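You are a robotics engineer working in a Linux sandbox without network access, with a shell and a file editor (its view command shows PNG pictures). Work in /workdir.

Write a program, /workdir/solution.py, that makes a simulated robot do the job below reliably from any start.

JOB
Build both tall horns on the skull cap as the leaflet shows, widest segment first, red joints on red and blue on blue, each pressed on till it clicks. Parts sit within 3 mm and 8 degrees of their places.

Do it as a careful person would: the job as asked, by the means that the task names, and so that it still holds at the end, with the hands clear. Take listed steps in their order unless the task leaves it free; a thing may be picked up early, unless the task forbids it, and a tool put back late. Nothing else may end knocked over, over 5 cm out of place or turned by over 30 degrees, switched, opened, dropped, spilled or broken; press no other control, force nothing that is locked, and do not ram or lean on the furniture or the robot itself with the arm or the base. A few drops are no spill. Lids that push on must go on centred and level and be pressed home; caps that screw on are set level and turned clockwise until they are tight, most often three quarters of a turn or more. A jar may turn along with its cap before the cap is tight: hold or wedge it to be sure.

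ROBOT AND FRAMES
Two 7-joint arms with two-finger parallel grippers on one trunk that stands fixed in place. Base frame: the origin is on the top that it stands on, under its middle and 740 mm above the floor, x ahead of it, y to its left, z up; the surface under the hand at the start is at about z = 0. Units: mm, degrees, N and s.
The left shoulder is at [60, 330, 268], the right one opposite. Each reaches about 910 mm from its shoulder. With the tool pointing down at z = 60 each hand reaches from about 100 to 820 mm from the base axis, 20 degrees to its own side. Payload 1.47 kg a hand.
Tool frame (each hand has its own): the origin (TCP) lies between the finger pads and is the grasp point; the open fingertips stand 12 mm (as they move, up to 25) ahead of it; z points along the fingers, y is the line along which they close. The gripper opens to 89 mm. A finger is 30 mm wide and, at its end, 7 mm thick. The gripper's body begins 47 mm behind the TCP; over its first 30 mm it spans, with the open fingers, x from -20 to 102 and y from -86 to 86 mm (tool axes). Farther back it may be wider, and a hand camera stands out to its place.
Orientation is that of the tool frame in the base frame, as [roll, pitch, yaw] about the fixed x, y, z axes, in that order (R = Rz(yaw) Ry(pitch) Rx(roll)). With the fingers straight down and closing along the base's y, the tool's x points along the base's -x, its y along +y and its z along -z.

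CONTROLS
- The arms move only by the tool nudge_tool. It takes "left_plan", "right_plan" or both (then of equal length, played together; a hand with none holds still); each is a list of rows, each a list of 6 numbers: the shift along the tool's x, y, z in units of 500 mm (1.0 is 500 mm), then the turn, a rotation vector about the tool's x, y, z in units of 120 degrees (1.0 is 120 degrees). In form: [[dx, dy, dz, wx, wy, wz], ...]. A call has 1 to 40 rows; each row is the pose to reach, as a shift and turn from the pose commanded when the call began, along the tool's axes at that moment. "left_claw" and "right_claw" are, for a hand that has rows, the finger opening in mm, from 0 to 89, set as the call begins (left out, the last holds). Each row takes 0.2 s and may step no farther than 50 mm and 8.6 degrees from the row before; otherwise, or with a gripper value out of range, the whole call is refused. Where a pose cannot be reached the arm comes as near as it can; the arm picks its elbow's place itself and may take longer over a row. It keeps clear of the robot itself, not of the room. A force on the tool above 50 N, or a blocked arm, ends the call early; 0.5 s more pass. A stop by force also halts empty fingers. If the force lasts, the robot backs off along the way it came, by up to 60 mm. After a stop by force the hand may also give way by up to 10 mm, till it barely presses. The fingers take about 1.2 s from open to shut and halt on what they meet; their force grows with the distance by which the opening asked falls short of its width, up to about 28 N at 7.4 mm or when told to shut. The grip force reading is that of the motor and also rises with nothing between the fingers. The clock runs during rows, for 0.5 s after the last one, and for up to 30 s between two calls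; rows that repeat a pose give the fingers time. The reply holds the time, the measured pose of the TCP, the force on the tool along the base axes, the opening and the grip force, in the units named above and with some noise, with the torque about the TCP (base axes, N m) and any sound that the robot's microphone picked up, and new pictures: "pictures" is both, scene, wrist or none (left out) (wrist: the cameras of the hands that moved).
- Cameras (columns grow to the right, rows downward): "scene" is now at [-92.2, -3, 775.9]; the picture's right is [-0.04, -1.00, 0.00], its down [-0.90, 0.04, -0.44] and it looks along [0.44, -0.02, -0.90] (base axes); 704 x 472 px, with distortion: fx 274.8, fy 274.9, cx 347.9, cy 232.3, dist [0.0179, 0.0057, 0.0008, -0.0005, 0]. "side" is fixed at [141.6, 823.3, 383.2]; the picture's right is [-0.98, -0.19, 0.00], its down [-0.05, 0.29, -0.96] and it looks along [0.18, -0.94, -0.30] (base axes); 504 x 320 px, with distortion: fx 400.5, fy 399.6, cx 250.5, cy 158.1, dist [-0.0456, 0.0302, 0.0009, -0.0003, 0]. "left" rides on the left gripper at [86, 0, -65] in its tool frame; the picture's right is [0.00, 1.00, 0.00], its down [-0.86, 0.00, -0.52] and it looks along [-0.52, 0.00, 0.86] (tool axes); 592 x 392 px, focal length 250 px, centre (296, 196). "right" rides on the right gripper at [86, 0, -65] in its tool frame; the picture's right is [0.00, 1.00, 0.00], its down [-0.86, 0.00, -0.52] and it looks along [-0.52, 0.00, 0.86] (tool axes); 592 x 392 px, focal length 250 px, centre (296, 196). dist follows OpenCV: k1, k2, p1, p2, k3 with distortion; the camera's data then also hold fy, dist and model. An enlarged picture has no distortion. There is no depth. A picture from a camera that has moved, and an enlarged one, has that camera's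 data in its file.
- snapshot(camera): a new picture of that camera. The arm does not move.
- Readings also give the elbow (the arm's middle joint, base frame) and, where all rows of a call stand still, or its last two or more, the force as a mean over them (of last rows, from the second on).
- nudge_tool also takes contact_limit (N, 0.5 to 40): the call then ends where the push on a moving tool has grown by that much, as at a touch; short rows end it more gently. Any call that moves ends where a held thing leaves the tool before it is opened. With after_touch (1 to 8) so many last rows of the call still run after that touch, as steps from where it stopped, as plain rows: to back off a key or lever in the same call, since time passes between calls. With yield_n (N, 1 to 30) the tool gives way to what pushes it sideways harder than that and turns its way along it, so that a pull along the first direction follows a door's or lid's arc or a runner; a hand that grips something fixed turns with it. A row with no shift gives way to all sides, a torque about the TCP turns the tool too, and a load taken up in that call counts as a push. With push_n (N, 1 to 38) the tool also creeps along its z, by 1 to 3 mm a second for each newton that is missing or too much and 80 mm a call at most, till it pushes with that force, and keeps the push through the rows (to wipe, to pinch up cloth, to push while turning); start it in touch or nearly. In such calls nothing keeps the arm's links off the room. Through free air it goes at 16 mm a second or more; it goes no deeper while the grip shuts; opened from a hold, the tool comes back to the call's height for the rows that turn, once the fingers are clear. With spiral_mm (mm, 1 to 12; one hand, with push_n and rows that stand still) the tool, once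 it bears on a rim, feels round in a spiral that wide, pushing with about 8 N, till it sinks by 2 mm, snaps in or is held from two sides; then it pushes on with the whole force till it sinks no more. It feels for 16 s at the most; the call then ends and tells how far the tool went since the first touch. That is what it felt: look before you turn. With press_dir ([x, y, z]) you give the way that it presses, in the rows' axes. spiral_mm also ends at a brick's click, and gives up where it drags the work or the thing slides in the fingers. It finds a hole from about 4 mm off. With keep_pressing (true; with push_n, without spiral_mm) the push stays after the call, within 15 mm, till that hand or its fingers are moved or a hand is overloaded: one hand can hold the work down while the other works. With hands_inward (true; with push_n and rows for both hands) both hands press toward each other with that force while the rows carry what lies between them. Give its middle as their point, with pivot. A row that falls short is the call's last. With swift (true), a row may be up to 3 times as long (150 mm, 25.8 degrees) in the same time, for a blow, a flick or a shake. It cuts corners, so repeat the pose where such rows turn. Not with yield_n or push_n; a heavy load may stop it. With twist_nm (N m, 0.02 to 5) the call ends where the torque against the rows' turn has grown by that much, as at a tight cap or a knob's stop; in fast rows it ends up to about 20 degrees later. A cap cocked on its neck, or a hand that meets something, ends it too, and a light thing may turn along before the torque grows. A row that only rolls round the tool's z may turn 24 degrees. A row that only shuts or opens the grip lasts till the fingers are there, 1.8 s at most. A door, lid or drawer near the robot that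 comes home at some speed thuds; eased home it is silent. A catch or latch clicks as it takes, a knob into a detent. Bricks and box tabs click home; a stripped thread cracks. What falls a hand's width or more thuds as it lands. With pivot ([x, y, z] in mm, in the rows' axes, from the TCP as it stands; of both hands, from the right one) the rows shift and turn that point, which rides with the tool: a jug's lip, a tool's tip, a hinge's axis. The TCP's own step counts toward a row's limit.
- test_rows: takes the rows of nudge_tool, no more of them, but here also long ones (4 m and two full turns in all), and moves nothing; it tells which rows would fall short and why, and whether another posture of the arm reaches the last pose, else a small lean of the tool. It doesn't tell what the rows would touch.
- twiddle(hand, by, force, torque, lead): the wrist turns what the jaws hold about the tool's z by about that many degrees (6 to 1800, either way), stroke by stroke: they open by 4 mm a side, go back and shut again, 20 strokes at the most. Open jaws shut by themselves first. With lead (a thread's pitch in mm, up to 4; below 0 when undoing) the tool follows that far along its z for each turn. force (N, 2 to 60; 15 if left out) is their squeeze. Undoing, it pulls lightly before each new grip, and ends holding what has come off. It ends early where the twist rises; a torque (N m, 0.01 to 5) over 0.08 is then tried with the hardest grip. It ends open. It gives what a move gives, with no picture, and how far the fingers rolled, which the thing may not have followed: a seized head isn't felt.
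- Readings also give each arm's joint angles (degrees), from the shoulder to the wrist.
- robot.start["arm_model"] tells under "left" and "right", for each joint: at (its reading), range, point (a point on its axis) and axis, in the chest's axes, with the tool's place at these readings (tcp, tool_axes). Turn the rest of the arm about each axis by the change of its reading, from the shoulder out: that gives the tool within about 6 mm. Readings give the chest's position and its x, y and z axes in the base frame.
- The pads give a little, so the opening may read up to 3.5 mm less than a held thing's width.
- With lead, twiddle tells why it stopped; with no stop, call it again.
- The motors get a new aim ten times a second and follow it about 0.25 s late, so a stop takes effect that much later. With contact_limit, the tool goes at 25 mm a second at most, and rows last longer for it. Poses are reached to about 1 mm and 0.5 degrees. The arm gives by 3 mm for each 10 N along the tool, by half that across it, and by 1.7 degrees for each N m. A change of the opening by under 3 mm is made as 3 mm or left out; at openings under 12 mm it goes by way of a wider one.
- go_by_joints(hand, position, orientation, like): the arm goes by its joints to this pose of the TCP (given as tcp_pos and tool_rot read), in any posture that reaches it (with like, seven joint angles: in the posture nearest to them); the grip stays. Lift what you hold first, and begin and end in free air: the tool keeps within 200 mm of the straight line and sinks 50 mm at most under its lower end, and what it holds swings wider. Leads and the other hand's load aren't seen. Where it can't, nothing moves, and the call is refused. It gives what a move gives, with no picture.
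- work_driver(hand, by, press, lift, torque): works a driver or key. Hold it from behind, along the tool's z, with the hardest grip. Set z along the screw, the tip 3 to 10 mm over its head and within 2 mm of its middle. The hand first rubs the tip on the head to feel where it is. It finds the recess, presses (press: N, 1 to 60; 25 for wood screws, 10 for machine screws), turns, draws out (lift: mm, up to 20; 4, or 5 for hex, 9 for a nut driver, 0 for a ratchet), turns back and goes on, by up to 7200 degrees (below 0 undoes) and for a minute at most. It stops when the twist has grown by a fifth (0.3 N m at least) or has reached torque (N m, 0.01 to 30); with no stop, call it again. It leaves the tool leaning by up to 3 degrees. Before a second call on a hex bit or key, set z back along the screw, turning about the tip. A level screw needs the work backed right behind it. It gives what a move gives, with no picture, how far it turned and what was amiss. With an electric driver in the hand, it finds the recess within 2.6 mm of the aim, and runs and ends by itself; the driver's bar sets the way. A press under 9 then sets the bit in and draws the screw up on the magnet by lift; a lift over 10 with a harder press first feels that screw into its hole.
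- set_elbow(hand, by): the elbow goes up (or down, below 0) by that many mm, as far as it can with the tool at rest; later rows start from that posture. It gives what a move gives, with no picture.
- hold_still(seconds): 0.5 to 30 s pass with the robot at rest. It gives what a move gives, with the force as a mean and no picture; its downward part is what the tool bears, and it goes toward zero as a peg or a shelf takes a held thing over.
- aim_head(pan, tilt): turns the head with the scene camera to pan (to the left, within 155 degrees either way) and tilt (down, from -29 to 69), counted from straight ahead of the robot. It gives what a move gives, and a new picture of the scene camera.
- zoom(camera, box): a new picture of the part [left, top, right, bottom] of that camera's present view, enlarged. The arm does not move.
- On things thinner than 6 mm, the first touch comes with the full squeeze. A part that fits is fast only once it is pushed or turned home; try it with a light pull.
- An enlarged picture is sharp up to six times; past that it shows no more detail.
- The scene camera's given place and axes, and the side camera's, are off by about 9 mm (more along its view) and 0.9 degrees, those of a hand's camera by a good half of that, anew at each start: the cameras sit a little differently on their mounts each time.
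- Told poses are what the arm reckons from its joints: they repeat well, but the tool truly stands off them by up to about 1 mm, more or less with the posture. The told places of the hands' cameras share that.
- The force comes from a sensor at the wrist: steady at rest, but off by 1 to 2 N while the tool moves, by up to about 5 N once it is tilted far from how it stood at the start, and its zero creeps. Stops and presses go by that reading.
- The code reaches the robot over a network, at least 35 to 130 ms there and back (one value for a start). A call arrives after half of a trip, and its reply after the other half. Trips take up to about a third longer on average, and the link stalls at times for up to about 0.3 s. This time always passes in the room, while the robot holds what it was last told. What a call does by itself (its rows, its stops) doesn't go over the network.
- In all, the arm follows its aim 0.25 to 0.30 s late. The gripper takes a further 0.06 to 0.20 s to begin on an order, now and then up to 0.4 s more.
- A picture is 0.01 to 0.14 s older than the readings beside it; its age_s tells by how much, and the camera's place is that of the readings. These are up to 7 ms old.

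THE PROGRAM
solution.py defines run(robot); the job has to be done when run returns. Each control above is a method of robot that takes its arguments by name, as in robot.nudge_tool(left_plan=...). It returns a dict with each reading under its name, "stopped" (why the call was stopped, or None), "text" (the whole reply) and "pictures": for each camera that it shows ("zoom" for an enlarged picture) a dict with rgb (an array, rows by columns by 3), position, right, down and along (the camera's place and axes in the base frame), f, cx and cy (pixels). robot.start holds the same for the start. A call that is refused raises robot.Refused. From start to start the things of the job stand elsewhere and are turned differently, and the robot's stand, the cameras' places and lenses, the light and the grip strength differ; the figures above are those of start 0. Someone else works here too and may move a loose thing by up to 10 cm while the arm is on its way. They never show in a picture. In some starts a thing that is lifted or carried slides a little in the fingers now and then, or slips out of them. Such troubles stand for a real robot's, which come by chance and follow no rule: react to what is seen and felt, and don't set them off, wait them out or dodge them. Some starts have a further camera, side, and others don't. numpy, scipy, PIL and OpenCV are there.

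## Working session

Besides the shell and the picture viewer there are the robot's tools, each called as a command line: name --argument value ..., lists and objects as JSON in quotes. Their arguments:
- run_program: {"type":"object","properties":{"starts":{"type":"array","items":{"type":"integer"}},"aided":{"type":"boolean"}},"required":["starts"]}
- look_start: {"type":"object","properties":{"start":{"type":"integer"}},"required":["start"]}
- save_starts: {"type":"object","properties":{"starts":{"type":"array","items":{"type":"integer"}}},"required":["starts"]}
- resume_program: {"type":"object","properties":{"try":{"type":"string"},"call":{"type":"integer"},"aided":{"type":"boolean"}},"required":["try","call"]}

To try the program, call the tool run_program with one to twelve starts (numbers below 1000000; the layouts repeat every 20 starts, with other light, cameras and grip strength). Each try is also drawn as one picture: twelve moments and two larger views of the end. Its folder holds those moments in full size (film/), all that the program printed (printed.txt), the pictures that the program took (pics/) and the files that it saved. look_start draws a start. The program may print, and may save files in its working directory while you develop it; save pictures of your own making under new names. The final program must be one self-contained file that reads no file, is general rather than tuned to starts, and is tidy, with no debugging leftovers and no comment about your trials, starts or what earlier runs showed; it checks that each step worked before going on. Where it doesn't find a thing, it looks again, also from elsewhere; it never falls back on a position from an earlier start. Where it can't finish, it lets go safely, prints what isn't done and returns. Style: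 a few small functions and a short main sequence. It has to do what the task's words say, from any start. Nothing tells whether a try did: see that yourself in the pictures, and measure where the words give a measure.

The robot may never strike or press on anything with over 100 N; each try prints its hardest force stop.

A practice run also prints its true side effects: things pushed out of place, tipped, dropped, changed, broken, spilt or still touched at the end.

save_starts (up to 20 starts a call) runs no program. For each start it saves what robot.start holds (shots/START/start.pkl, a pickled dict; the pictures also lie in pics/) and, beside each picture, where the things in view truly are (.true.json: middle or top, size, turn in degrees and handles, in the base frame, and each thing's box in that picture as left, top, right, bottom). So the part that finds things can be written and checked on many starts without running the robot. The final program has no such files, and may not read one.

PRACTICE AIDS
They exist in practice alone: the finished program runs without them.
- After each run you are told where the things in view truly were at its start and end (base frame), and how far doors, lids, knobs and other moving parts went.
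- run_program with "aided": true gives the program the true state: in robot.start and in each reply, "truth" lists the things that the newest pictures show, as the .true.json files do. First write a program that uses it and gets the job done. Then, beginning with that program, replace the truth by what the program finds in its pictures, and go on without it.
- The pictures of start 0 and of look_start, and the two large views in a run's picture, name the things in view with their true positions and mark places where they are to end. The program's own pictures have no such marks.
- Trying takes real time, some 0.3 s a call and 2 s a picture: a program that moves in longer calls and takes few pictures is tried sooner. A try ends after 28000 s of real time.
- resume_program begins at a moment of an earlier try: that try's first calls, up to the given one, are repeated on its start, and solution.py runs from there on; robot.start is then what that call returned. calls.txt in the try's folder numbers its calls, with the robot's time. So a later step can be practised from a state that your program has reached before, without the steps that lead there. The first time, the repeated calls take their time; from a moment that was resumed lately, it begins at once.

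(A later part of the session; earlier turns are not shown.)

```bash
mkdir -p /workdir/dev; cd /workdir; cat > dev/lib.py <<'EOF'
import numpy as np, cv2, json, pickle
from scipy.spatial.transform import Rotation as Rot
def rotm(rpy): return Rot.from_euler('xyz', rpy, degrees=True).as_matrix()
def unit(v):
    v=np.asarray(v,float); return v/np.linalg.norm(v)
class Arm:
    def __init__(s, robot, side):
        s.robot, s.side = robot, side
        s.last=robot.start
        s.p=np.array(robot.start[side+'_tcp_pos'],float); s.R=rotm(robot.start[side+'_tool_rot'])
    def sync(s):
        s.p=np.array(s.last[s.side+'_tcp_pos'],float); s.R=rotm(s.last[s.side+'_tool_rot'])
    def rows(s, poses, step=45, turn=8):
        out=[]; p0,R0=s.p,s.R
        for p,R in poses:
            p=np.array(p,float)
            w=Rot.from_matrix(R0.T@R).as_rotvec()
            n=max(1,int(np.ceil(max(np.linalg.norm(p-p0)/step,np.degrees(np.linalg.norm(w))/turn))))
            for i in range(1,n+1):
                out.append((p0+(p-p0)*i/n, R0@Rot.from_rotvec(w*i/n).as_matrix()))
            p0,R0=p,R
        return out
    def enc(s, pts):
        return [list(map(float,np.r_[s.R.T@(p-s.p)/500, np.degrees(Rot.from_matrix(s.R.T@R).as_rotvec())/120])) for p,R in pts]
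    def go(s, *poses, claw=None, step=45, turn=8, hold=0, **kw):
        pts=s.rows(poses,step,turn); pts+= [pts[-1]]*hold
        while pts:
            part,pts=pts[:40],pts[40:]
            a={s.side+'_plan':s.enc(part)}
            if claw is not None: a[s.side+'_claw']=claw
            k=dict(kw)
            if pts: k.pop('pictures',None)
            r=s.robot.nudge_tool(**a,**k); s.last=r
            s.p,s.R=part[-1]
            if r['stopped']:
                print('stopped',r['stopped']); s.sync(); break
        return r
def down(yaw=0):
    return Rot.from_euler('z',yaw,degrees=True).as_matrix()@np.diag([-1.,1,-1])
def save(name,pic):
    pickle.dump(pic,open(name+'.pkl','wb'))
    cv2.imwrite(name+'.png',pic['rgb'][...,::-1])
def project(pic,P):
    d=np.asarray(P,float)-pic['position']
    z=d@pic['along']
    return np.stack([pic['cx']+pic['f']*(d@pic['right'])/z, pic['cy']+pic['f']*(d@pic['down'])/z],-1)
CAM_P=np.array([86.,0,-65]); CAM_A=np.array([-0.5185,0,0.855])
def view(target,dist,R):
    return np.array(target,float)-R@CAM_A*dist-R@CAM_P, R
def zoom_at(robot,side,pic,P,half):
    u,v=project(pic,P); h=half*pic['f']/((np.array(P)-pic['position'])@pic['along'])
    box=[int(max(0,u-h*1.5)),int(max(0,v-h)),int(min(592,u+h*1.5)),int(min(392,v+h))]
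    return robot.zoom(camera=side,box=box)['pictures']['zoom']
EOF
cat > dev/e1.py <<'EOF'
def run(robot):
    L,Rr=Arm(robot,'left'),Arm(robot,'right')
    r=L.go(((330,300,330),down(0)))
    print(r['text'])
    r=Rr.go(((330,-300,330),down(0)),pictures='scene')
    print(r['text'])
    save('scene',r['pictures']['scene'])
    for i,b in enumerate([[280,85,440,198],[280,95,360,150],[360,95,440,150],[280,140,360,198],[360,140,440,198],[305,210,390,270],[225,198,310,278],[378,192,465,270]]):
        r=robot.zoom(camera='scene',box=b); z=r['pictures']['zoom']; save(f'z{i}',z)
        if i==0: print(r['text'],{k:v for k,v in z.items() if k!='rgb'},z['rgb'].shape)
    r=Rr.go(view((260,-10,55),190,down(0)),pictures='wrist'); save('cap',r['pictures']['right'])
    print(r['text'])
    p=r['pictures']['right']
    save('capz',zoom_at(robot,'right',p,(260,-10,55),60))
    save('capz1',zoom_at(robot,'right',p,(260,-45,55),30))
    save('capz2',zoom_at(robot,'right',p,(260,25,55),30))
    r=Rr.go(view((280,-260,30),260,down(0)),pictures='wrist'); save('parts',r['pictures']['right'])
    p=r['pictures']['right']
    for i,P in enumerate([(275,-300),(361,-161),(361,-339),(278,-210),(366,-255),(194,-274),(200,-181)]):
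        save(f'part{i}',zoom_at(robot,'right',p,(*P,30),38))
EOF
cat dev/lib.py dev/e1.py > solution.py
```

```text
(no output)
```

run_program --starts '[0]' --aided true

```text
start 0: the program ran to its end; ended at 10 s after 22 calls; force stops 0; side effects: none; picture: runs/002_start0/film.png
truly, at the start (base frame, mm): red-jointed horn segment middle [365.0, 230.0, 27.0], turned -81.0 degrees; red-jointed horn segment middle [274.0, 281.0, 27.0], turned -62.0 degrees; red-jointed horn segment middle [194.0, 164.0, 27.0], turned -71.0 degrees; red-jointed horn segment middle [363.0, 320.0, 26.0], turned -109.0 degrees; red-jointed horn segment middle [195.0, 254.0, 26.0], turned -104.0 degrees; red-jointed horn segment middle [361.0, 144.0, 26.0], turned -64.0 degrees; red-jointed horn tip middle [283.0, 183.0, 36.0], turned -125.0 degrees; blue-jointed horn segment middle [275.0, -300.0, 27.0], turned -67.0 degrees; blue-jointed horn segment middle [361.0, -161.0, 27.0], turned -69.0 degrees; blue-jointed horn segment middle [361.0, -339.0, 27.0], turned -92.0 degrees; blue-jointed horn segment middle [278.0, -210.0, 26.0], turned -104.0 degrees; blue-jointed horn segment middle [366.0, -255.0, 26.0], turned -105.0 degrees; blue-jointed horn segment middle [194.0, -274.0, 26.0], turned -107.0 degrees; blue-jointed horn tip middle [200.0, -181.0, 36.0], turned -94.0 degrees; tall horn leaflet middle [543.0, -53.0, 133.0], turned -96.0 degrees; skull cap middle [260.0, -10.0, 37.0], turned -90.0 degrees
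truly, at the end (base frame, mm): red-jointed horn segment middle [365.0, 230.0, 27.0], turned -81.0 degrees; red-jointed horn segment middle [274.0, 281.0, 27.0], turned -62.0 degrees; red-jointed horn segment middle [194.0, 164.0, 27.0], turned -71.0 degrees; red-jointed horn segment middle [363.0, 320.0, 26.0], turned -109.0 degrees; red-jointed horn segment middle [195.0, 254.0, 26.0], turned -104.0 degrees; red-jointed horn segment middle [361.0, 144.0, 26.0], turned -64.0 degrees; red-jointed horn tip middle [283.0, 183.0, 36.0], turned -125.0 degrees; blue-jointed horn segment middle [275.0, -300.0, 27.0], turned -67.0 degrees; blue-jointed horn segment middle [361.0, -161.0, 27.0], turned -69.0 degrees; blue-jointed horn segment middle [361.0, -339.0, 27.0], turned -92.0 degrees; blue-jointed horn segment middle [278.0, -210.0, 26.0], turned -104.0 degrees; blue-jointed horn segment middle [366.0, -255.0, 26.0], turned -105.0 degrees; blue-jointed horn segment middle [194.0, -274.0, 26.0], turned -107.0 degrees; blue-jointed horn tip middle [200.0, -181.0, 36.0], turned -94.0 degrees; skull cap middle [260.0, -10.0, 37.0], turned -90.0 degrees; tall horn board middle [280.0, -10.0, 5.0], turned -90.0 degrees
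est axes: [[1.0, 0.0001, 0.0], [-0.0001, 1.0, 0.0], [0.0, 0.0, 1.0]]
head pan, tilt: [-2.5, 63.8]
stopped stopped in row 4 (right hand): the arm was blocked (forearm on something outside); the commanded pose is now the measured one
clock: 3.9
left_tcp_pos: [330.0, 299.5, 329.3]
left_tool_rot: [180.0, 0.2, 179.9]
left_wrist_force: [-0.3, 0.0, -0.1]
left_moment: [0.01, -0.03, 0.0]
left_width: 88.7
left_grasp_force: 0.1
left_joint angles: [52.5, -49.5, -28.6, 133.9, -21.4, 91.6, -147.8]
left_elbow: [-38.1, 498.2, 492.9]
right_tcp_pos: [401.6, -191.8, 295.8]
right_tool_rot: [-179.8, 0.2, -179.6]
right_wrist_force: [-0.1, 0.0, 0.1]
right_moment: [0.01, -0.02, 0.0]
right_width: 88.7
right_grasp_force: 0.1
right_joint angles: [32.2, -21.8, -8.5, 127.1, -3.6, 74.4, -155.1]
right_elbow: [13.0, -369.0, 559.0]
right joints allow a turn about the tool's z of: [360.0, -20.0]
the right forearm leant on something, up to 77 N
chest position: [-0.1, 0.0, 267.9]
chest axes: [[1.0, 0.0, 0.0], [0.0, 1.0, 0.0], [0.0, 0.0, 1.0]]
head pan, tilt: [-2.5, 63.8]
hardest press of base, trunk or arm so far: 76 N
stops so far: 1
stopped in row 4 (right hand): the arm was blocked (forearm on something outside); the commanded pose is now the measured one
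4.22 times; it has an f, cx and cy of its own {'position': array([-92.2,  -3. , 775.9]), 'right': array([-0.0441, -0.999 ,  0.    ]), 'down': array([-0.8962,  0.0396, -0.442 ]), 'along': array([ 0.4415, -0.0195, -0.897 ]), 'f': 1158.6, 'cx': 300.9, 'cy': 618.1, 'age_s': 0.023} (474, 704, 3)
clock: 7.2
left_tcp_pos: [330.0, 299.5, 329.3]
left_tool_rot: [-179.9, 0.2, 179.9]
left_wrist_force: [0.0, 0.0, 0.3]
left_moment: [0.0, 0.0, 0.0]
left_width: 88.7
left_grasp_force: 0.1
left_joint angles: [52.5, -49.5, -28.6, 133.9, -21.4, 91.6, -147.8]
left_elbow: [-38.1, 498.2, 492.9]
right_tcp_pos: [247.8, -10.3, 152.8]
right_tool_rot: [-179.9, 0.2, 179.9]
right_wrist_force: [-0.1, 0.1, -0.2]
right_moment: [-0.01, -0.02, 0.0]
right_width: 88.7
right_grasp_force: 0.1
right_joint angles: [45.4, -13.5, 14.1, 143.9, 4.0, 49.2, -123.4]
right_elbow: [38.1, -334.1, 564.9]
right joints allow a turn about the tool's z of: [340.0, -50.0]
chest position: [-0.1, 0.0, 267.9]
chest axes: [[1.0, 0.0, 0.0], [0.0, 1.0, 0.0], [0.0, 0.0, 1.0]]
head pan, tilt: [-2.5, 63.8]
hardest press of base, trunk or arm so far: 76 N
stops so far: 1
stopped stopped in row 4 (right hand): the arm was blocked (forearm on something outside); the commanded pose is now the measured one
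```

View /workdir/runs/002_start0/film.png

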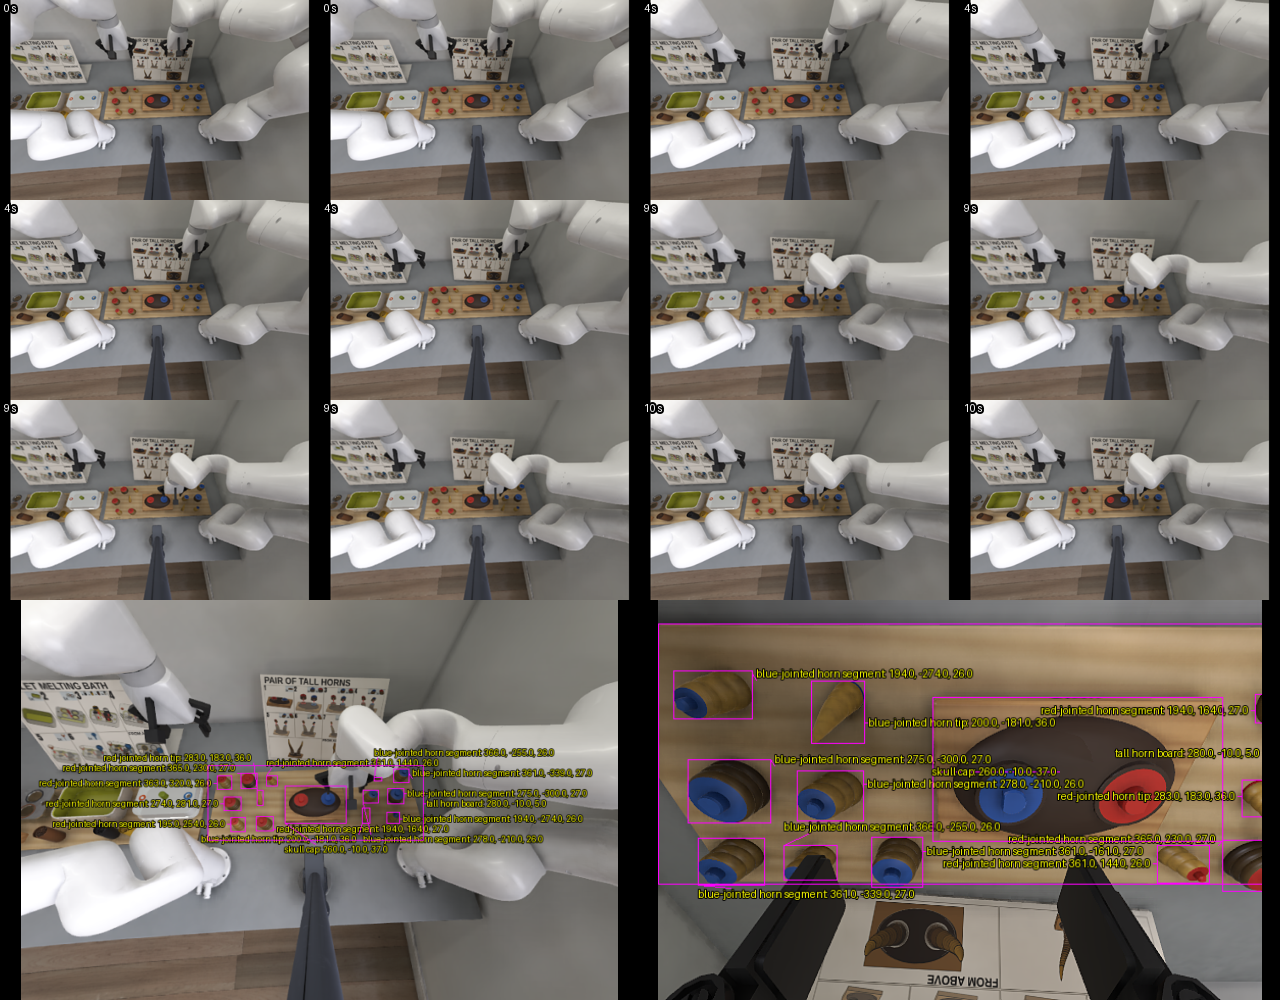

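```bash
cd /workdir; ls -R runs/002_start0; cat runs/002_start0/calls.txt; cat runs/002_start0/printed.txt | tail -30
```

```text
runs/002_start0:
calls.txt
cap.pkl
cap.png
capz.pkl
capz.png
capz1.pkl
capz1.png
capz2.pkl
capz2.png
film
film.png
part0.pkl
part0.png
part1.pkl
part1.png
part2.pkl
part2.png
part3.pkl
part3.png
part4.pkl
part4.png
part5.pkl
part5.png
part6.pkl
part6.png
parts.pkl
parts.png
pics
printed.txt
scene.pkl
scene.png
solution.py
z0.pkl
z0.png
z1.pkl
z1.png
z2.pkl
z2.png
z3.pkl
z3.png
z4.pkl
z4.png
z5.pkl
z5.png
z6.pkl
z6.png
z7.pkl
z7.png

runs/002_start0/film:
00_0s.png
01_0s.png
02_4s.png
03_4s.png
04_4s.png
05_4s.png
06_9s.png
07_9s.png
08_9s.png
09_9s.png
10_10s.png
11_10s.png

runs/002_start0/pics:
000_left.json
000_left.png
000_right.json
000_right.png
000_scene.json
000_scene.png
000_side.json
000_side.png
002_scene.json
002_scene.png
003_zoom.json
003_zoom.png
004_zoom.json
004_zoom.png
005_zoom.json
005_zoom.png
006_zoom.json
006_zoom.png
007_zoom.json
007_zoom.png
008_zoom.json
008_zoom.png
009_zoom.json
009_zoom.png
010_zoom.json
010_zoom.png
011_right.json
011_right.png
012_zoom.json
012_zoom.png
013_zoom.json
013_zoom.png
014_zoom.json
014_zoom.png
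015_right.json
015_right.png
017_zoom.json
017_zoom.png
018_zoom.json
018_zoom.png
019_zoom.json
019_zoom.png
020_zoom.json
020_zoom.png
021_zoom.json
021_zoom.png
022_zoom.json
022_zoom.png
023_zoom.json
023_zoom.png
1 1.5 s nudge_tool
2 3.9 s nudge_tool
3 3.9 s zoom
4 4.0 s zoom
5 4.1 s zoom
6 4.2 s zoom
7 4.2 s zoom
8 4.3 s zoom
9 4.4 s zoom
10 4.5 s zoom
11 7.2 s nudge_tool
12 7.3 s zoom
13 7.3 s zoom
14 7.4 s zoom
15 9.5 s nudge_tool
16 9.5 s zoom
17 9.6 s zoom
18 9.7 s zoom
19 9.7 s zoom
20 9.8 s zoom
21 9.9 s zoom
22 9.9 s zoom
chest axes: [[1.0, 0.0, 0.0], [0.0, 1.0, 0.0], [0.0, 0.0, 1.0]]
head pan, tilt: [-2.5, 63.8]
hardest press of base, trunk or arm so far: 76 N
stops so far: 1
stopped in row 4 (right hand): the arm was blocked (forearm on something outside); the commanded pose is now the measured one
4.22 times; it has an f, cx and cy of its own {'position': array([-92.2,  -3. , 775.9]), 'right': array([-0.0441, -0.999 ,  0.    ]), 'down': array([-0.8962,  0.0396, -0.442 ]), 'along': array([ 0.4415, -0.0195, -0.897 ]), 'f': 1158.6, 'cx': 300.9, 'cy': 618.1, 'age_s': 0.023} (474, 704, 3)
clock: 7.2
left_tcp_pos: [330.0, 299.5, 329.3]
left_tool_rot: [-179.9, 0.2, 179.9]
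left_wrist_force: [0.0, 0.0, 0.3]
left_moment: [0.0, 0.0, 0.0]
left_width: 88.7
left_grasp_force: 0.1
left_joint angles: [52.5, -49.5, -28.6, 133.9, -21.4, 91.6, -147.8]
left_elbow: [-38.1, 498.2, 492.9]
right_tcp_pos: [247.8, -10.3, 152.8]
right_tool_rot: [-179.9, 0.2, 179.9]
right_wrist_force: [-0.1, 0.1, -0.2]
right_moment: [-0.01, -0.02, 0.0]
right_width: 88.7
right_grasp_force: 0.1
right_joint angles: [45.4, -13.5, 14.1, 143.9, 4.0, 49.2, -123.4]
right_elbow: [38.1, -334.1, 564.9]
right joints allow a turn about the tool's z of: [340.0, -50.0]
chest position: [-0.1, 0.0, 267.9]
chest axes: [[1.0, 0.0, 0.0], [0.0, 1.0, 0.0], [0.0, 0.0, 1.0]]
head pan, tilt: [-2.5, 63.8]
hardest press of base, trunk or arm so far: 76 N
stops so far: 1
stopped stopped in row 4 (right hand): the arm was blocked (forearm on something outside); the commanded pose is now the measured one
```

```bash
cd /workdir/runs/002_start0; python3 -c "
from PIL import Image
def mont(fs,out,cols=2,w=704):
    ims=[Image.open(f) for f in fs]; ims=[i.resize((w,int(i.height*w/i.width))) for i in ims]
    h=max(i.height for i in ims); W=Image.new('RGB',(w*cols,h*((len(ims)+cols-1)//cols)))
    for k,i in enumerate(ims): W.paste(i,((k%cols)*w,(k//cols)*h))
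    W.save(out)
mont(['z1.png','z2.png','z3.png','z4.png'],'/workdir/pics/m1.png')
mont(['cap.png','capz.png','capz1.png','capz2.png'],'/workdir/pics/m2.png')
mont(['z5.png','z6.png','z7.png','scene.png'],'/workdir/pics/m3.png')
"
```

```text
(no output)
```

View /workdir/pics/m1.png

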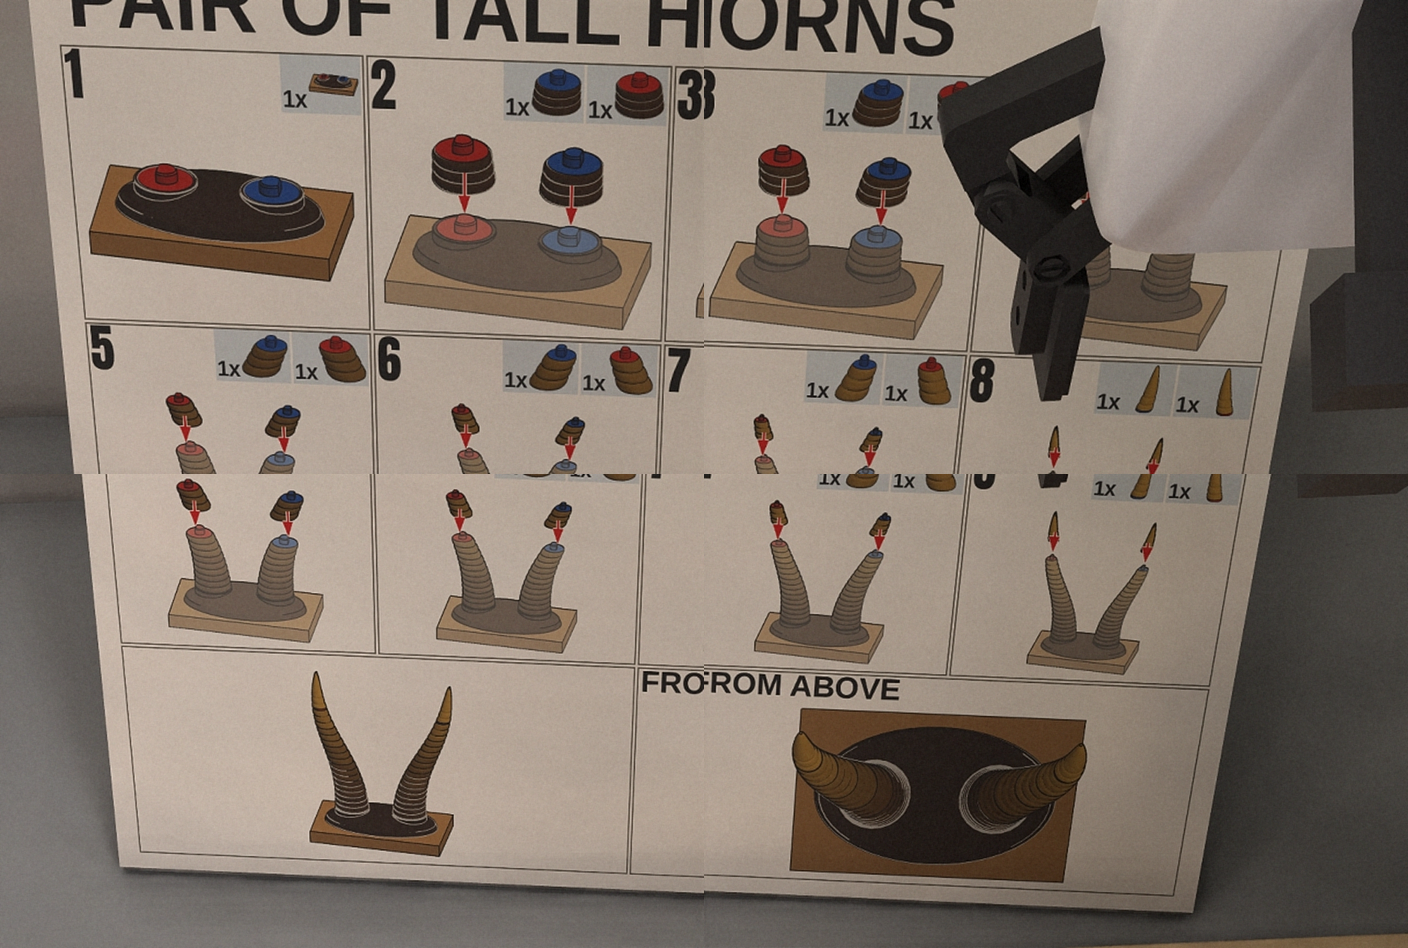

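View /workdir/pics/m2.png

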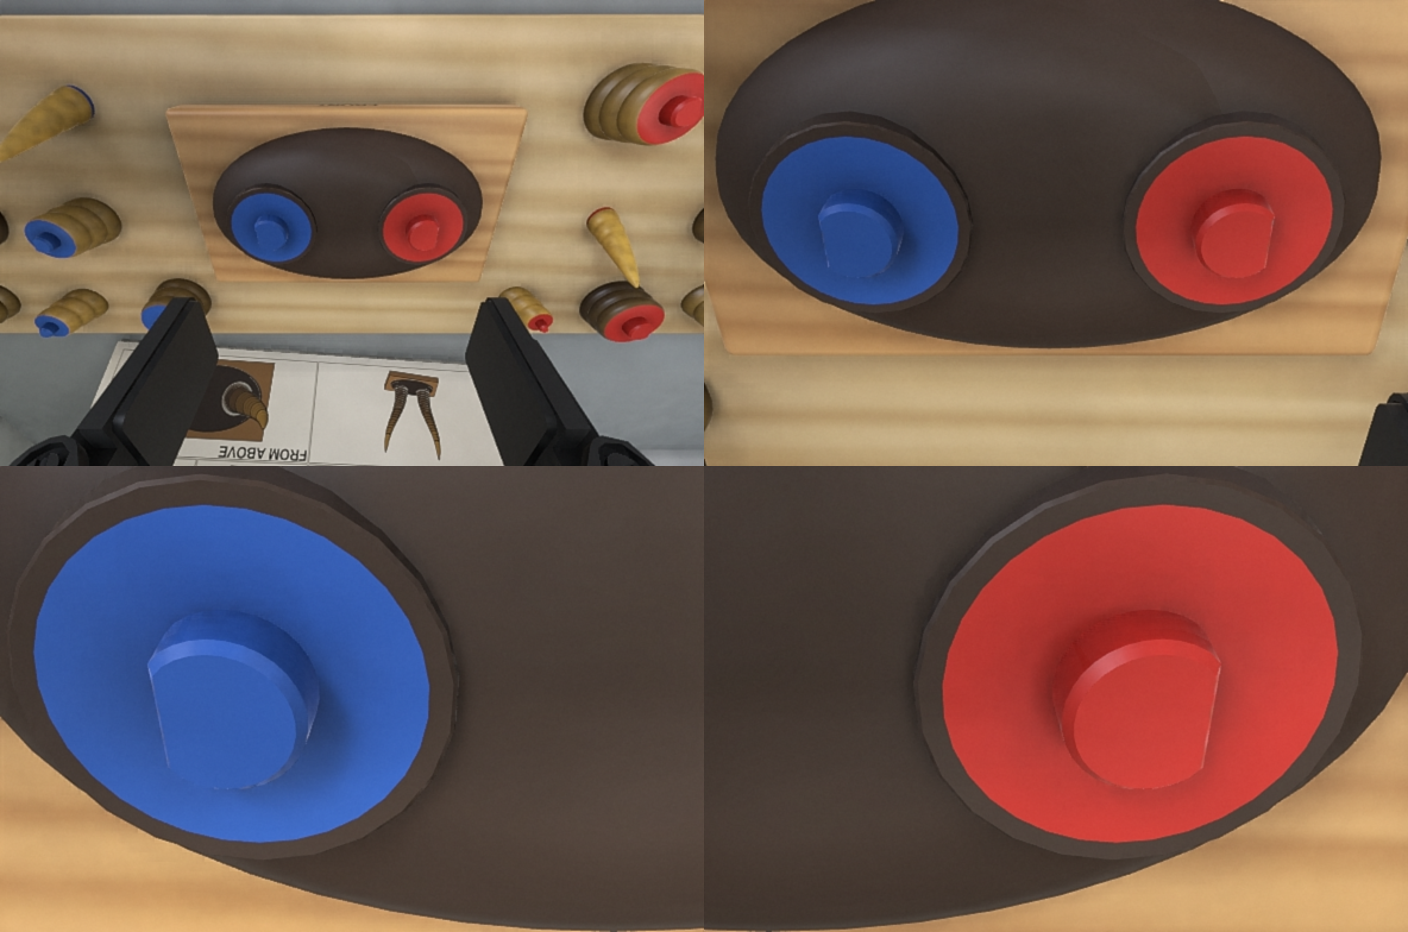

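View /workdir/pics/m3.png

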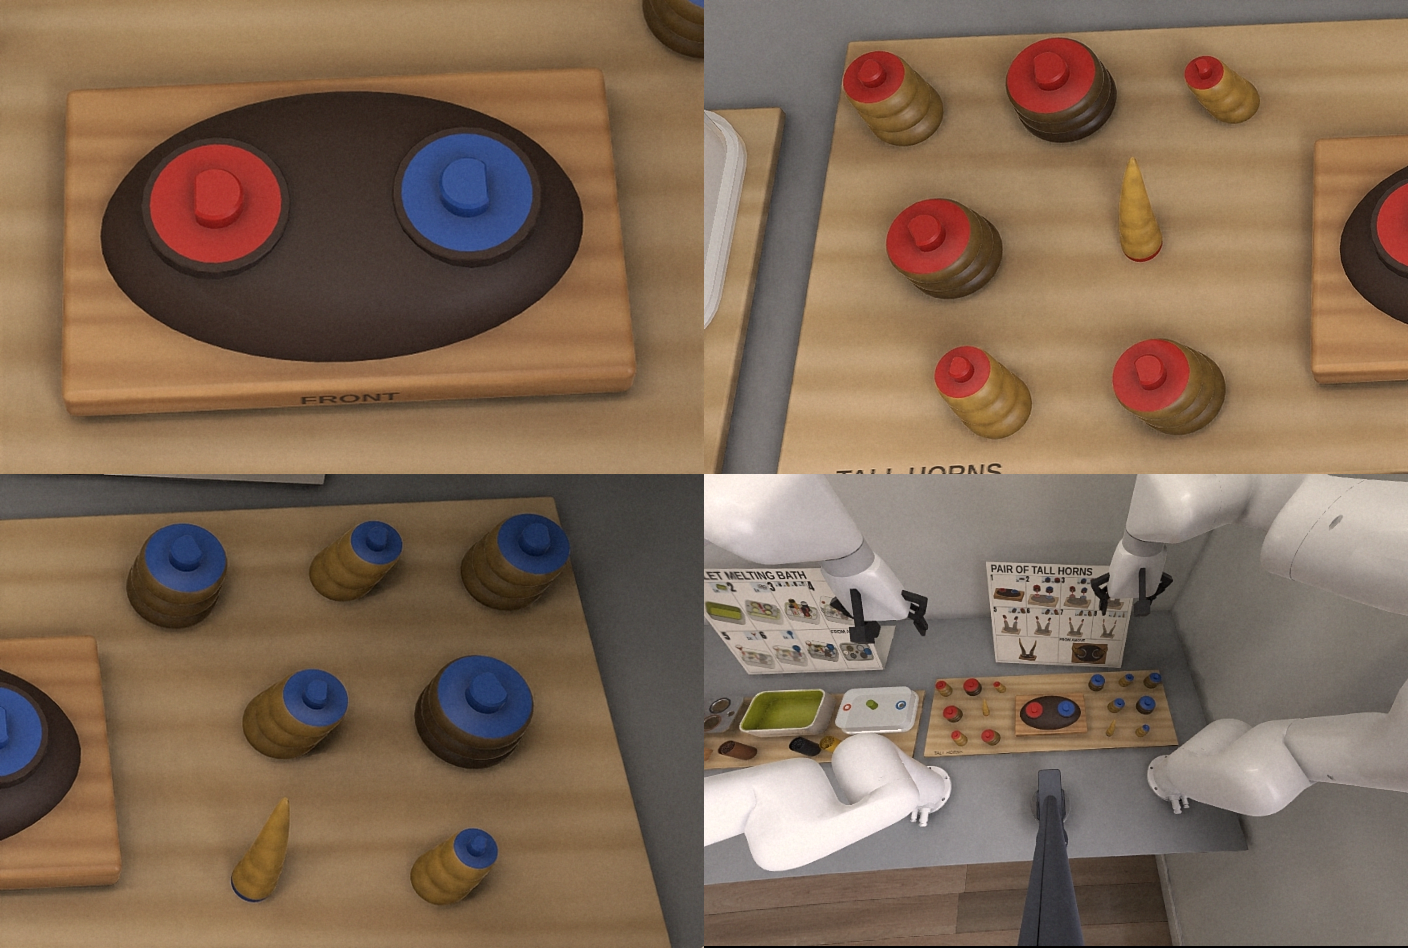

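```bash
cd /workdir; cat > dev/geo.py <<'EOF'
import numpy as np, pickle, cv2
def ray(pic,u,v):
    if 'dist' in pic:
        K=np.array([[pic['f'],0,pic['cx']],[0,pic.get('fy',pic['f']),pic['cy']],[0,0,1]])
        x,y=cv2.undistortPoints(np.array([[[u,v]]],float),K,np.array(pic['dist'],float))[0,0]
    else: x,y=(u-pic['cx'])/pic['f'],(v-pic['cy'])/pic['f']
    return pic['along']+x*pic['right']+y*pic['down']
def onz(pic,u,v,z):
    d=ray(pic,u,v); return pic['position']+d*(z-pic['position'][2])/d[2]
EOF
python3 -c "
from PIL import Image
W=Image.new('RGB',(1408,944))
for k,i in enumerate([0,7,8,11]): W.paste(Image.open(f'shots/{i}/pics/000_scene.png'),((k%2)*704,(k//2)*472))
W.save('pics/m1.png')
W=Image.new('RGB',(1512,640))
for k,i in enumerate([0,1,2,7,8,11]): W.paste(Image.open(f'shots/{i}/pics/000_side.png'),((k%3)*504,(k//3)*320))
W.save('pics/m2.png')
"
```

```text
(no output)
```

View /workdir/pics/m1.png

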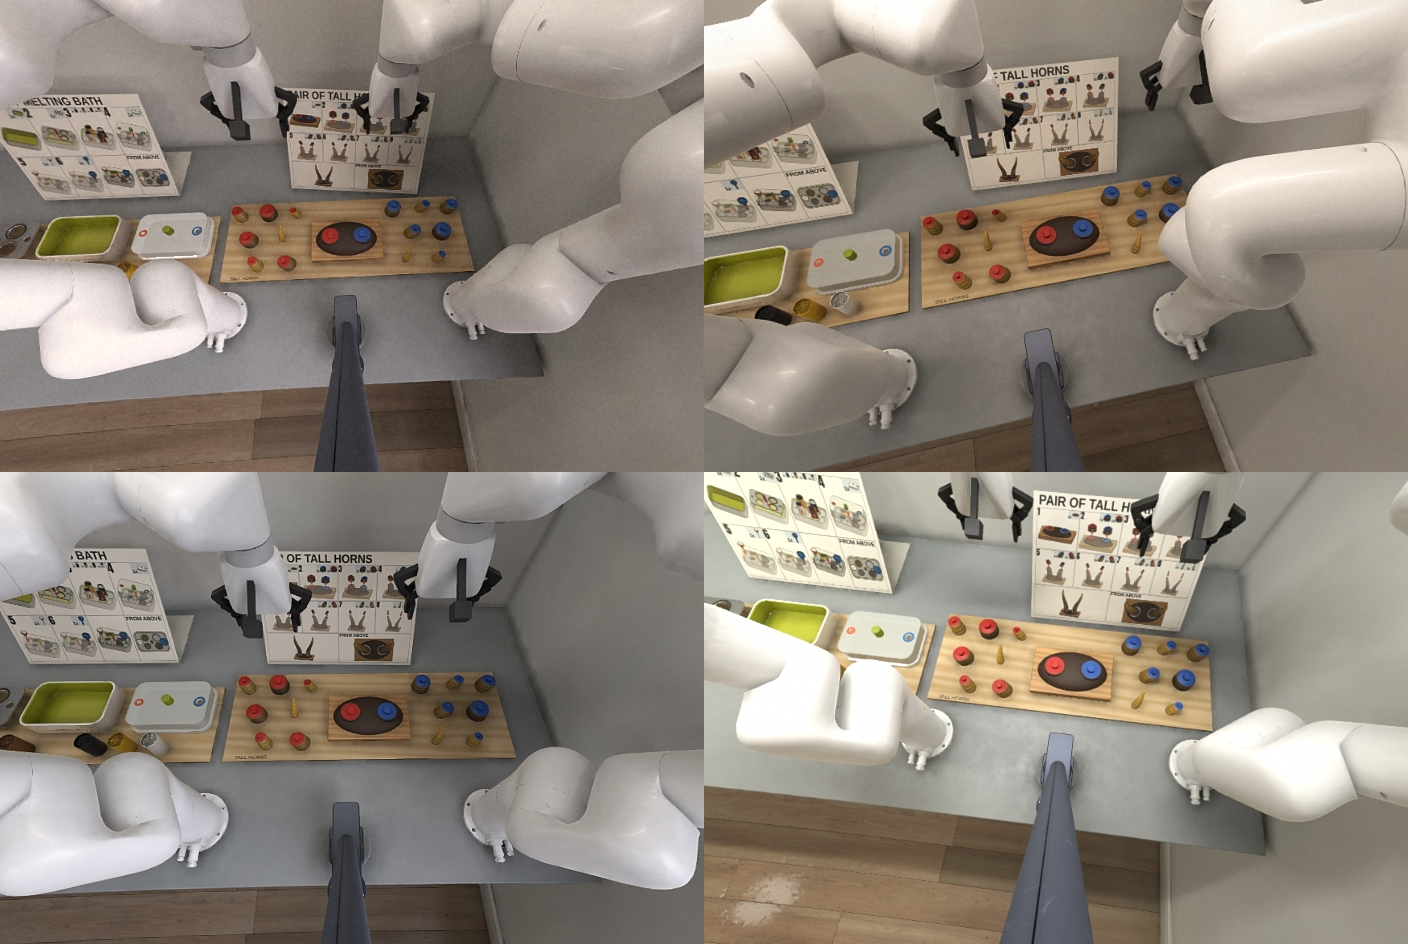

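View /workdir/pics/m2.png

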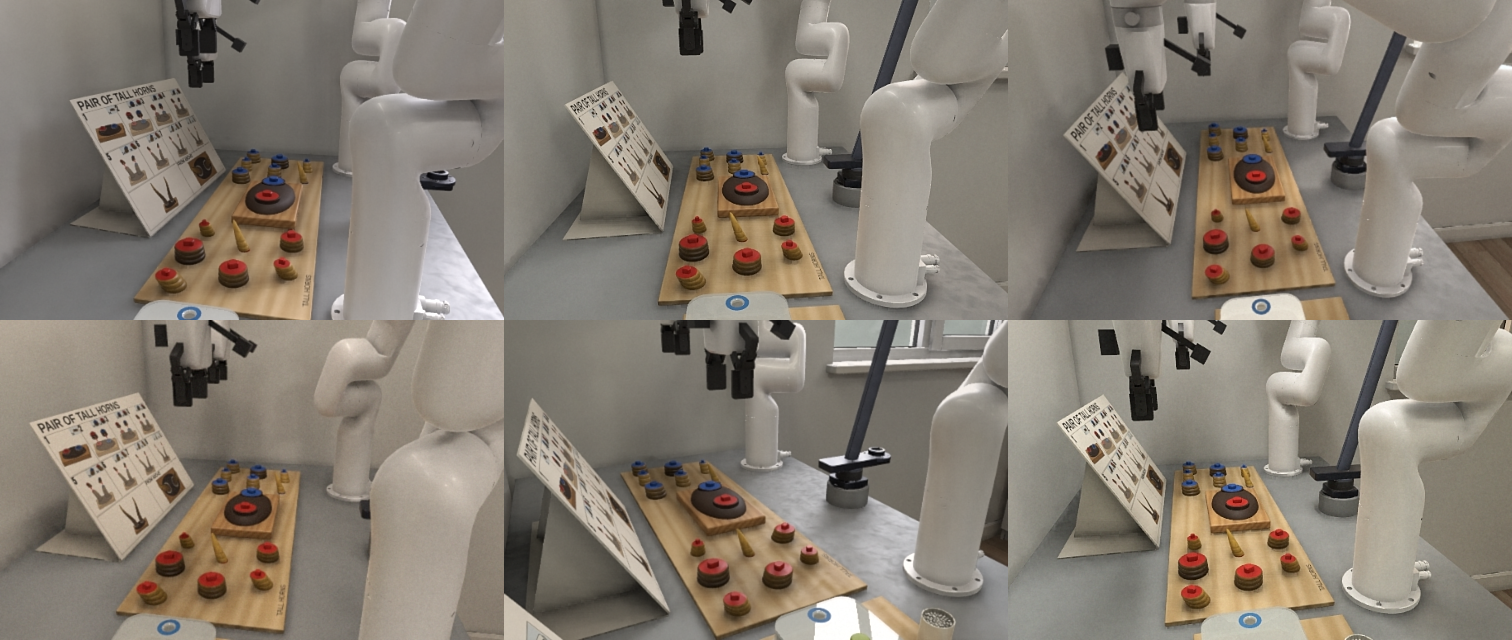

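```bash
cd /workdir; cat > /tmp/a.py <<'EOF'
import sys; sys.path.insert(0,'dev')
from geo import *
for i,pts in [(0,[(543,376),(468,140),(500,230),(250,146),(100,404),(228,205),(463,198),(219,283),(473,273)]),(7,[(1311-704,355),(1192-704,110)]),(8,[(505,608-472),(540,700-472)]),(11,[(1265-704,855-472),(1238-704,572-472)])]:
    s=pickle.load(open(f'shots/{i}/start.pkl','rb')); p=s['pictures']['scene']
    print(i,[onz(p,u,v,0).round() for u,v in pts])
for i in range(20):
    s=pickle.load(open(f'shots/{i}/start.pkl','rb'))
    print(i,s['left_joint angles'],s['left_elbow'],s['right_joint angles'],s['right_elbow'],s['pictures']['scene']['position'],s['pictures']['scene']['f'],s['pictures']['left']['f'],s['pictures']['right']['f'],s['pictures']['left']['rgb'].shape, s['left_tool_rot'])
EOF
python3 /tmp/a.py
```

```text
0 [array([-126., -484.,    0.]), array([ 656., -487.,    0.]), array([ 277., -498.,    0.]), array([662., 327.,   0.]), array([-134.,  583.,    0.]), array([407., 371.,   0.]), array([ 401., -410.,    0.]), array([144., 357.,   0.]), array([ 141., -379.,    0.])]
7 [array([ -62., -586.,    0.]), array([ 700., -625.,    0.])]
8 [array([ 721., -532.,    0.]), array([ 366., -540.,    0.])]
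11 [array([ -87., -456.,    0.]), array([ 705., -457.,    0.])]
0 [62.4, -28.6, -23.8, 119.1, -11.2, 87.3, -138.4] [33.2, 427.0, 547.8] [41.5, -7.6, -12.4, 117.0, -1.7, 70.5, -150.3] [75.8, -331.0, 565.2] [-92.2  -3.  775.9] 274.8 249.6 249.6 (392, 592, 3) [-179.9, 0.1, 179.9]
1 [51.7, -28.7, -16.7, 121.0, -7.8, 86.5, -142.4] [12.0, 415.0, 549.1] [52.9, -17.1, -14.3, 111.5, -4.2, 85.1, -140.4] [48.1, -368.0, 562.9] [-92.4   3.9 775.7] 319.1 249.6 249.6 (392, 592, 3) [-179.7, 0.1, -179.8]
2 [97.4, -29.2, -64.2, 116.4, -26.7, 78.7, -137.9] [123.0, 445.8, 534.9] [47.2, -19.5, -10.9, 124.8, -3.7, 74.4, -142.2] [34.1, -373.0, 561.1] [-92.5 -10.4 776.2] 279.0 249.6 249.6 (392, 592, 3) [-180.0, 0.0, -179.9]
3 [66.9, -30.2, -27.2, 119.8, -13.2, 87.7, -136.3] [40.2, 437.9, 545.0] [46.2, -16.4, -21.0, 124.5, -6.2, 71.0, -152.0] [48.8, -369.0, 563.0] [-90.6  -1.2 777.2] 369.7 249.6 249.6 (392, 592, 3) [-179.9, -0.1, -179.7]
4 [52.9, -37.4, -19.3, 126.6, -11.5, 89.2, -142.5] [-10.0, 451.1, 531.1] [28.2, -27.0, 0.7, 122.0, 0.4, 85.0, -151.2] [-15.7, -369.8, 553.0] [-90.2 -11.1 778.3] 276.2 249.6 249.6 (392, 592, 3) [-179.9, 0.0, 180.0]
5 [40.6, -25.2, -19.3, 125.1, -8.2, 79.0, -155.3] [10.0, 394.9, 554.0] [35.2, -17.6, -12.3, 126.0, -3.9, 71.3, -155.3] [34.1, -362.1, 562.9] [-9.160e+01  4.000e-01  7.764e+02] 321.3 249.6 249.6 (392, 592, 3) [180.0, 0.1, -179.9]
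6 [64.0, -17.0, -35.0, 119.8, -10.0, 74.5, -147.2] [66.9, 383.0, 561.0] [38.6, -18.4, -14.9, 122.0, -4.9, 76.0, -154.4] [33.8, -368.0, 561.9] [-89.1   5.7 778.7] 294.1 249.6 249.6 (392, 592, 3) [180.0, 0.0, -180.0]
7 [32.2, -7.9, 8.6, 111.8, 1.2, 76.1, -139.6] [65.1, 317.2, 565.2] [-58.3, -28.8, 42.9, 123.1, 19.5, 79.5, 157.1] [33.9, -219.8, 542.9] [-89.4 -13.3 779.4] 341.6 249.6 249.6 (392, 592, 3) [-180.0, 0.0, 179.9]
8 [61.3, -26.1, -23.9, 125.8, -10.5, 78.5, -138.2] [37.0, 415.1, 552.2] [56.8, -29.7, -20.4, 121.8, -9.9, 86.4, -140.5] [18.9, -426.2, 546.9] [-87.4  -0.8 780.1] 323.0 249.6 249.6 (392, 592, 3) [-180.0, 0.0, -179.9]
9 [49.3, -26.7, -14.6, 119.6, -6.5, 86.2, -143.3] [14.1, 404.1, 553.1] [47.2, -8.7, -18.5, 119.5, -3.0, 68.8, -150.0] [76.0, -338.0, 564.8] [-91.6   3.6 776.4] 340.5 249.6 249.6 (392, 592, 3) [-179.9, 0.0, -179.9]
10 [67.3, -31.4, -28.1, 124.3, -14.3, 84.3, -135.8] [39.0, 444.1, 542.1] [54.7, -11.6, -25.9, 117.6, -5.2, 73.0, -149.1] [71.2, -354.3, 565.0] [-91.1   2.1 776.7] 349.6 249.6 249.6 (392, 592, 3) [179.9, -0.1, 179.9]
11 [79.0, -26.7, -47.3, 122.4, -19.8, 77.1, -140.5] [79.0, 434.9, 546.1] [33.2, -24.6, -1.9, 120.8, -0.8, 83.9, -148.5] [-0.7, -372.0, 556.0] [-100.     8.1  770.3] 318.6 249.6 249.6 (392, 592, 3) [180.0, 0.1, 180.0]
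12 [93.0, -34.0, -60.4, 120.3, -29.6, 79.7, -136.7] [112.9, 470.0, 525.0] [35.1, -17.9, -12.4, 126.6, -4.0, 71.0, -155.4] [33.0, -363.0, 562.8] [-91.9  -1.5 776. ] 276.5 249.6 249.6 (392, 592, 3) [-180.0, 0.0, -179.9]
13 [79.3, -25.1, -47.1, 120.4, -18.5, 77.9, -140.9] [81.1, 426.9, 549.0] [33.2, -25.1, -2.1, 121.3, -0.9, 83.7, -148.6] [-2.9, -374.2, 555.9] [-91.2   1.8 776.6] 366.5 249.6 249.6 (392, 592, 3) [180.0, 0.0, -179.9]
14 [63.7, -33.3, -25.3, 121.8, -13.6, 89.0, -137.5] [26.1, 448.9, 539.0] [47.6, -17.4, -10.6, 123.7, -3.3, 73.5, -141.6] [41.1, -365.0, 563.1] [-91.8   4.5 776.3] 265.0 249.6 249.6 (392, 592, 3) [180.0, 0.0, -179.9]
15 [68.4, -38.5, -28.7, 125.2, -17.4, 89.8, -134.6] [29.2, 476.0, 525.9] [50.2, -15.9, -24.5, 125.4, -7.0, 69.4, -150.9] [55.0, -370.2, 563.0] [-91.7  -5.4 776.5] 309.4 249.6 249.6 (392, 592, 3) [180.0, 0.0, -179.9]
16 [68.0, -22.3, -39.0, 122.1, -14.3, 76.0, -145.2] [63.0, 411.0, 554.9] [41.8, -17.7, -17.3, 121.3, -5.4, 75.6, -153.4] [39.8, -368.9, 562.2] [-92.3  -1.2 775.8] 345.2 249.6 249.6 (392, 592, 3) [180.0, 0.0, 180.0]
17 [73.2, -36.4, -43.2, 126.8, -24.3, 82.2, -140.4] [53.1, 476.8, 527.2] [42.2, -16.5, -18.0, 127.2, -5.4, 68.6, -153.2] [45.2, -366.0, 562.8] [-93.    5.4 775.3] 301.4 249.6 249.6 (392, 592, 3) [179.9, 0.1, 180.0]
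18 [49.0, -24.3, -13.7, 119.8, -5.6, 83.9, -142.9] [21.1, 394.0, 555.9] [34.3, -18.2, -12.3, 129.4, -4.2, 68.5, -155.9] [31.1, -363.1, 561.9] [-92.1   1.9 775.9] 352.9 249.6 249.6 (392, 592, 3) [180.0, 0.0, -179.9]
19 [64.6, -39.3, -26.6, 126.6, -16.4, 89.5, -136.4] [17.0, 475.0, 524.0] [48.8, -20.3, -12.6, 125.0, -4.5, 74.9, -141.9] [34.0, -378.0, 560.7] [-9.21e+01  6.00e-01  7.76e+02] 369.7 249.6 249.6 (392, 592, 3) [-179.8, 0.0, -179.9]
```

```bash
cd /workdir; cat > /tmp/a.py <<'EOF'
import sys; sys.path.insert(0,'dev')
from geo import *
from scipy.spatial.transform import Rotation as Rot
np.set_printoptions(suppress=True,precision=2,linewidth=150)
for i in (0,7):
  s=pickle.load(open(f'shots/{i}/start.pkl','rb'))
  for side in ('left','right'):
    m=s['arm_model'][side]
    def fk(q):
        R=np.eye(3);t=np.array([0,0,268.]);P=[];A=[]
        for a,p,dq in zip(m['axis'],m['point'],np.radians(np.array(q)-m['at'])):
            a=np.array(a);p=np.array(p)
            P.append(R@p+t);A.append(R@a)
            Q=Rot.from_rotvec(a*dq).as_matrix()
            t=t+R@(p-Q@p);R=R@Q
        return np.array(P),np.array(A),R@m['tcp']+t,R@np.array(m['tool_axes']).T
    P,A,t,R=fk([0]*7); print(side);print(np.c_[P,A],t,R)
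    if i==0:
      q={'left':[52.5, -49.5, -28.6, 133.9, -21.4, 91.6, -147.8],'right':[45.4, -13.5, 14.1, 143.9, 4.0, 49.2, -123.4]}[side]
      print(fk(q)[2:])
EOF
python3 /tmp/a.py
```

```text
left
[[  60.    330.    268.      0.      0.     -1.  ]
 [  60.    330.    268.     -0.      1.      0.  ]
 [  60.07  329.96  561.05   -0.      0.     -1.  ]
 [ 112.53  330.01  561.05   -0.      1.     -0.  ]
 [  34.98  330.04  903.58    0.      0.     -1.  ]
 [  34.98  330.04  903.58   -0.      1.      0.  ]
 [ -41.    330.   1000.61   -0.     -0.     -1.  ]] [ -40.98  330.05 1150.42] [[-1.  0.  0.]
 [-0. -1.  0.]
 [ 0.  0.  1.]]
(array([330.01, 299.52, 329.47]), array([[-1.,  0.,  0.],
       [ 0.,  1., -0.],
       [-0., -0., -1.]]))
right
[[  60.   -330.    268.      0.      0.      1.  ]
 [  60.   -330.    268.      0.      1.      0.  ]
 [  59.99 -330.01  561.     -0.      0.      1.  ]
 [ 112.46 -330.01  561.09    0.      1.      0.  ]
 [  34.95 -329.98  903.67    0.     -0.      1.  ]
 [  34.95 -329.98  903.67    0.      1.      0.  ]
 [ -41.02 -329.98 1000.74    0.     -0.      1.  ]] [ -40.99 -329.95 1150.54] [[-1.  0.  0.]
 [-0. -1. -0.]
 [ 0. -0.  1.]]
(array([247.68, -10.18, 153.24]), array([[-1.,  0.,  0.],
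       [ 0.,  1., -0.],
       [-0., -0., -1.]]))
left
[[  60.    330.    268.      0.      0.     -1.  ]
 [  60.    330.    268.      0.      1.      0.  ]
 [  59.97  329.99  561.     -0.     -0.     -1.  ]
 [ 112.5   329.95  561.04    0.      1.     -0.  ]
 [  35.    329.96  903.53   -0.     -0.     -1.  ]
 [  35.    329.96  903.53    0.      1.     -0.  ]
 [ -41.01  330.05 1000.51    0.     -0.     -1.  ]] [ -41.03  330.14 1150.31] [[-1. -0. -0.]
 [ 0. -1.  0.]
 [-0.  0.  1.]]
right
[[  60.   -330.    268.      0.      0.      1.  ]
 [  60.   -330.    268.      0.      1.      0.  ]
 [  60.   -329.96  561.02   -0.     -0.      1.  ]
 [ 112.53 -330.06  561.05   -0.      1.      0.  ]
 [  35.08 -330.01  903.54    0.     -0.      1.  ]
 [  35.08 -330.01  903.54   -0.      1.      0.  ]
 [ -40.92 -330.07 1000.54    0.     -0.      1.  ]] [ -40.89 -330.13 1150.34] [[-1.  0.  0.]
 [-0. -1. -0.]
 [ 0. -0.  1.]]
```

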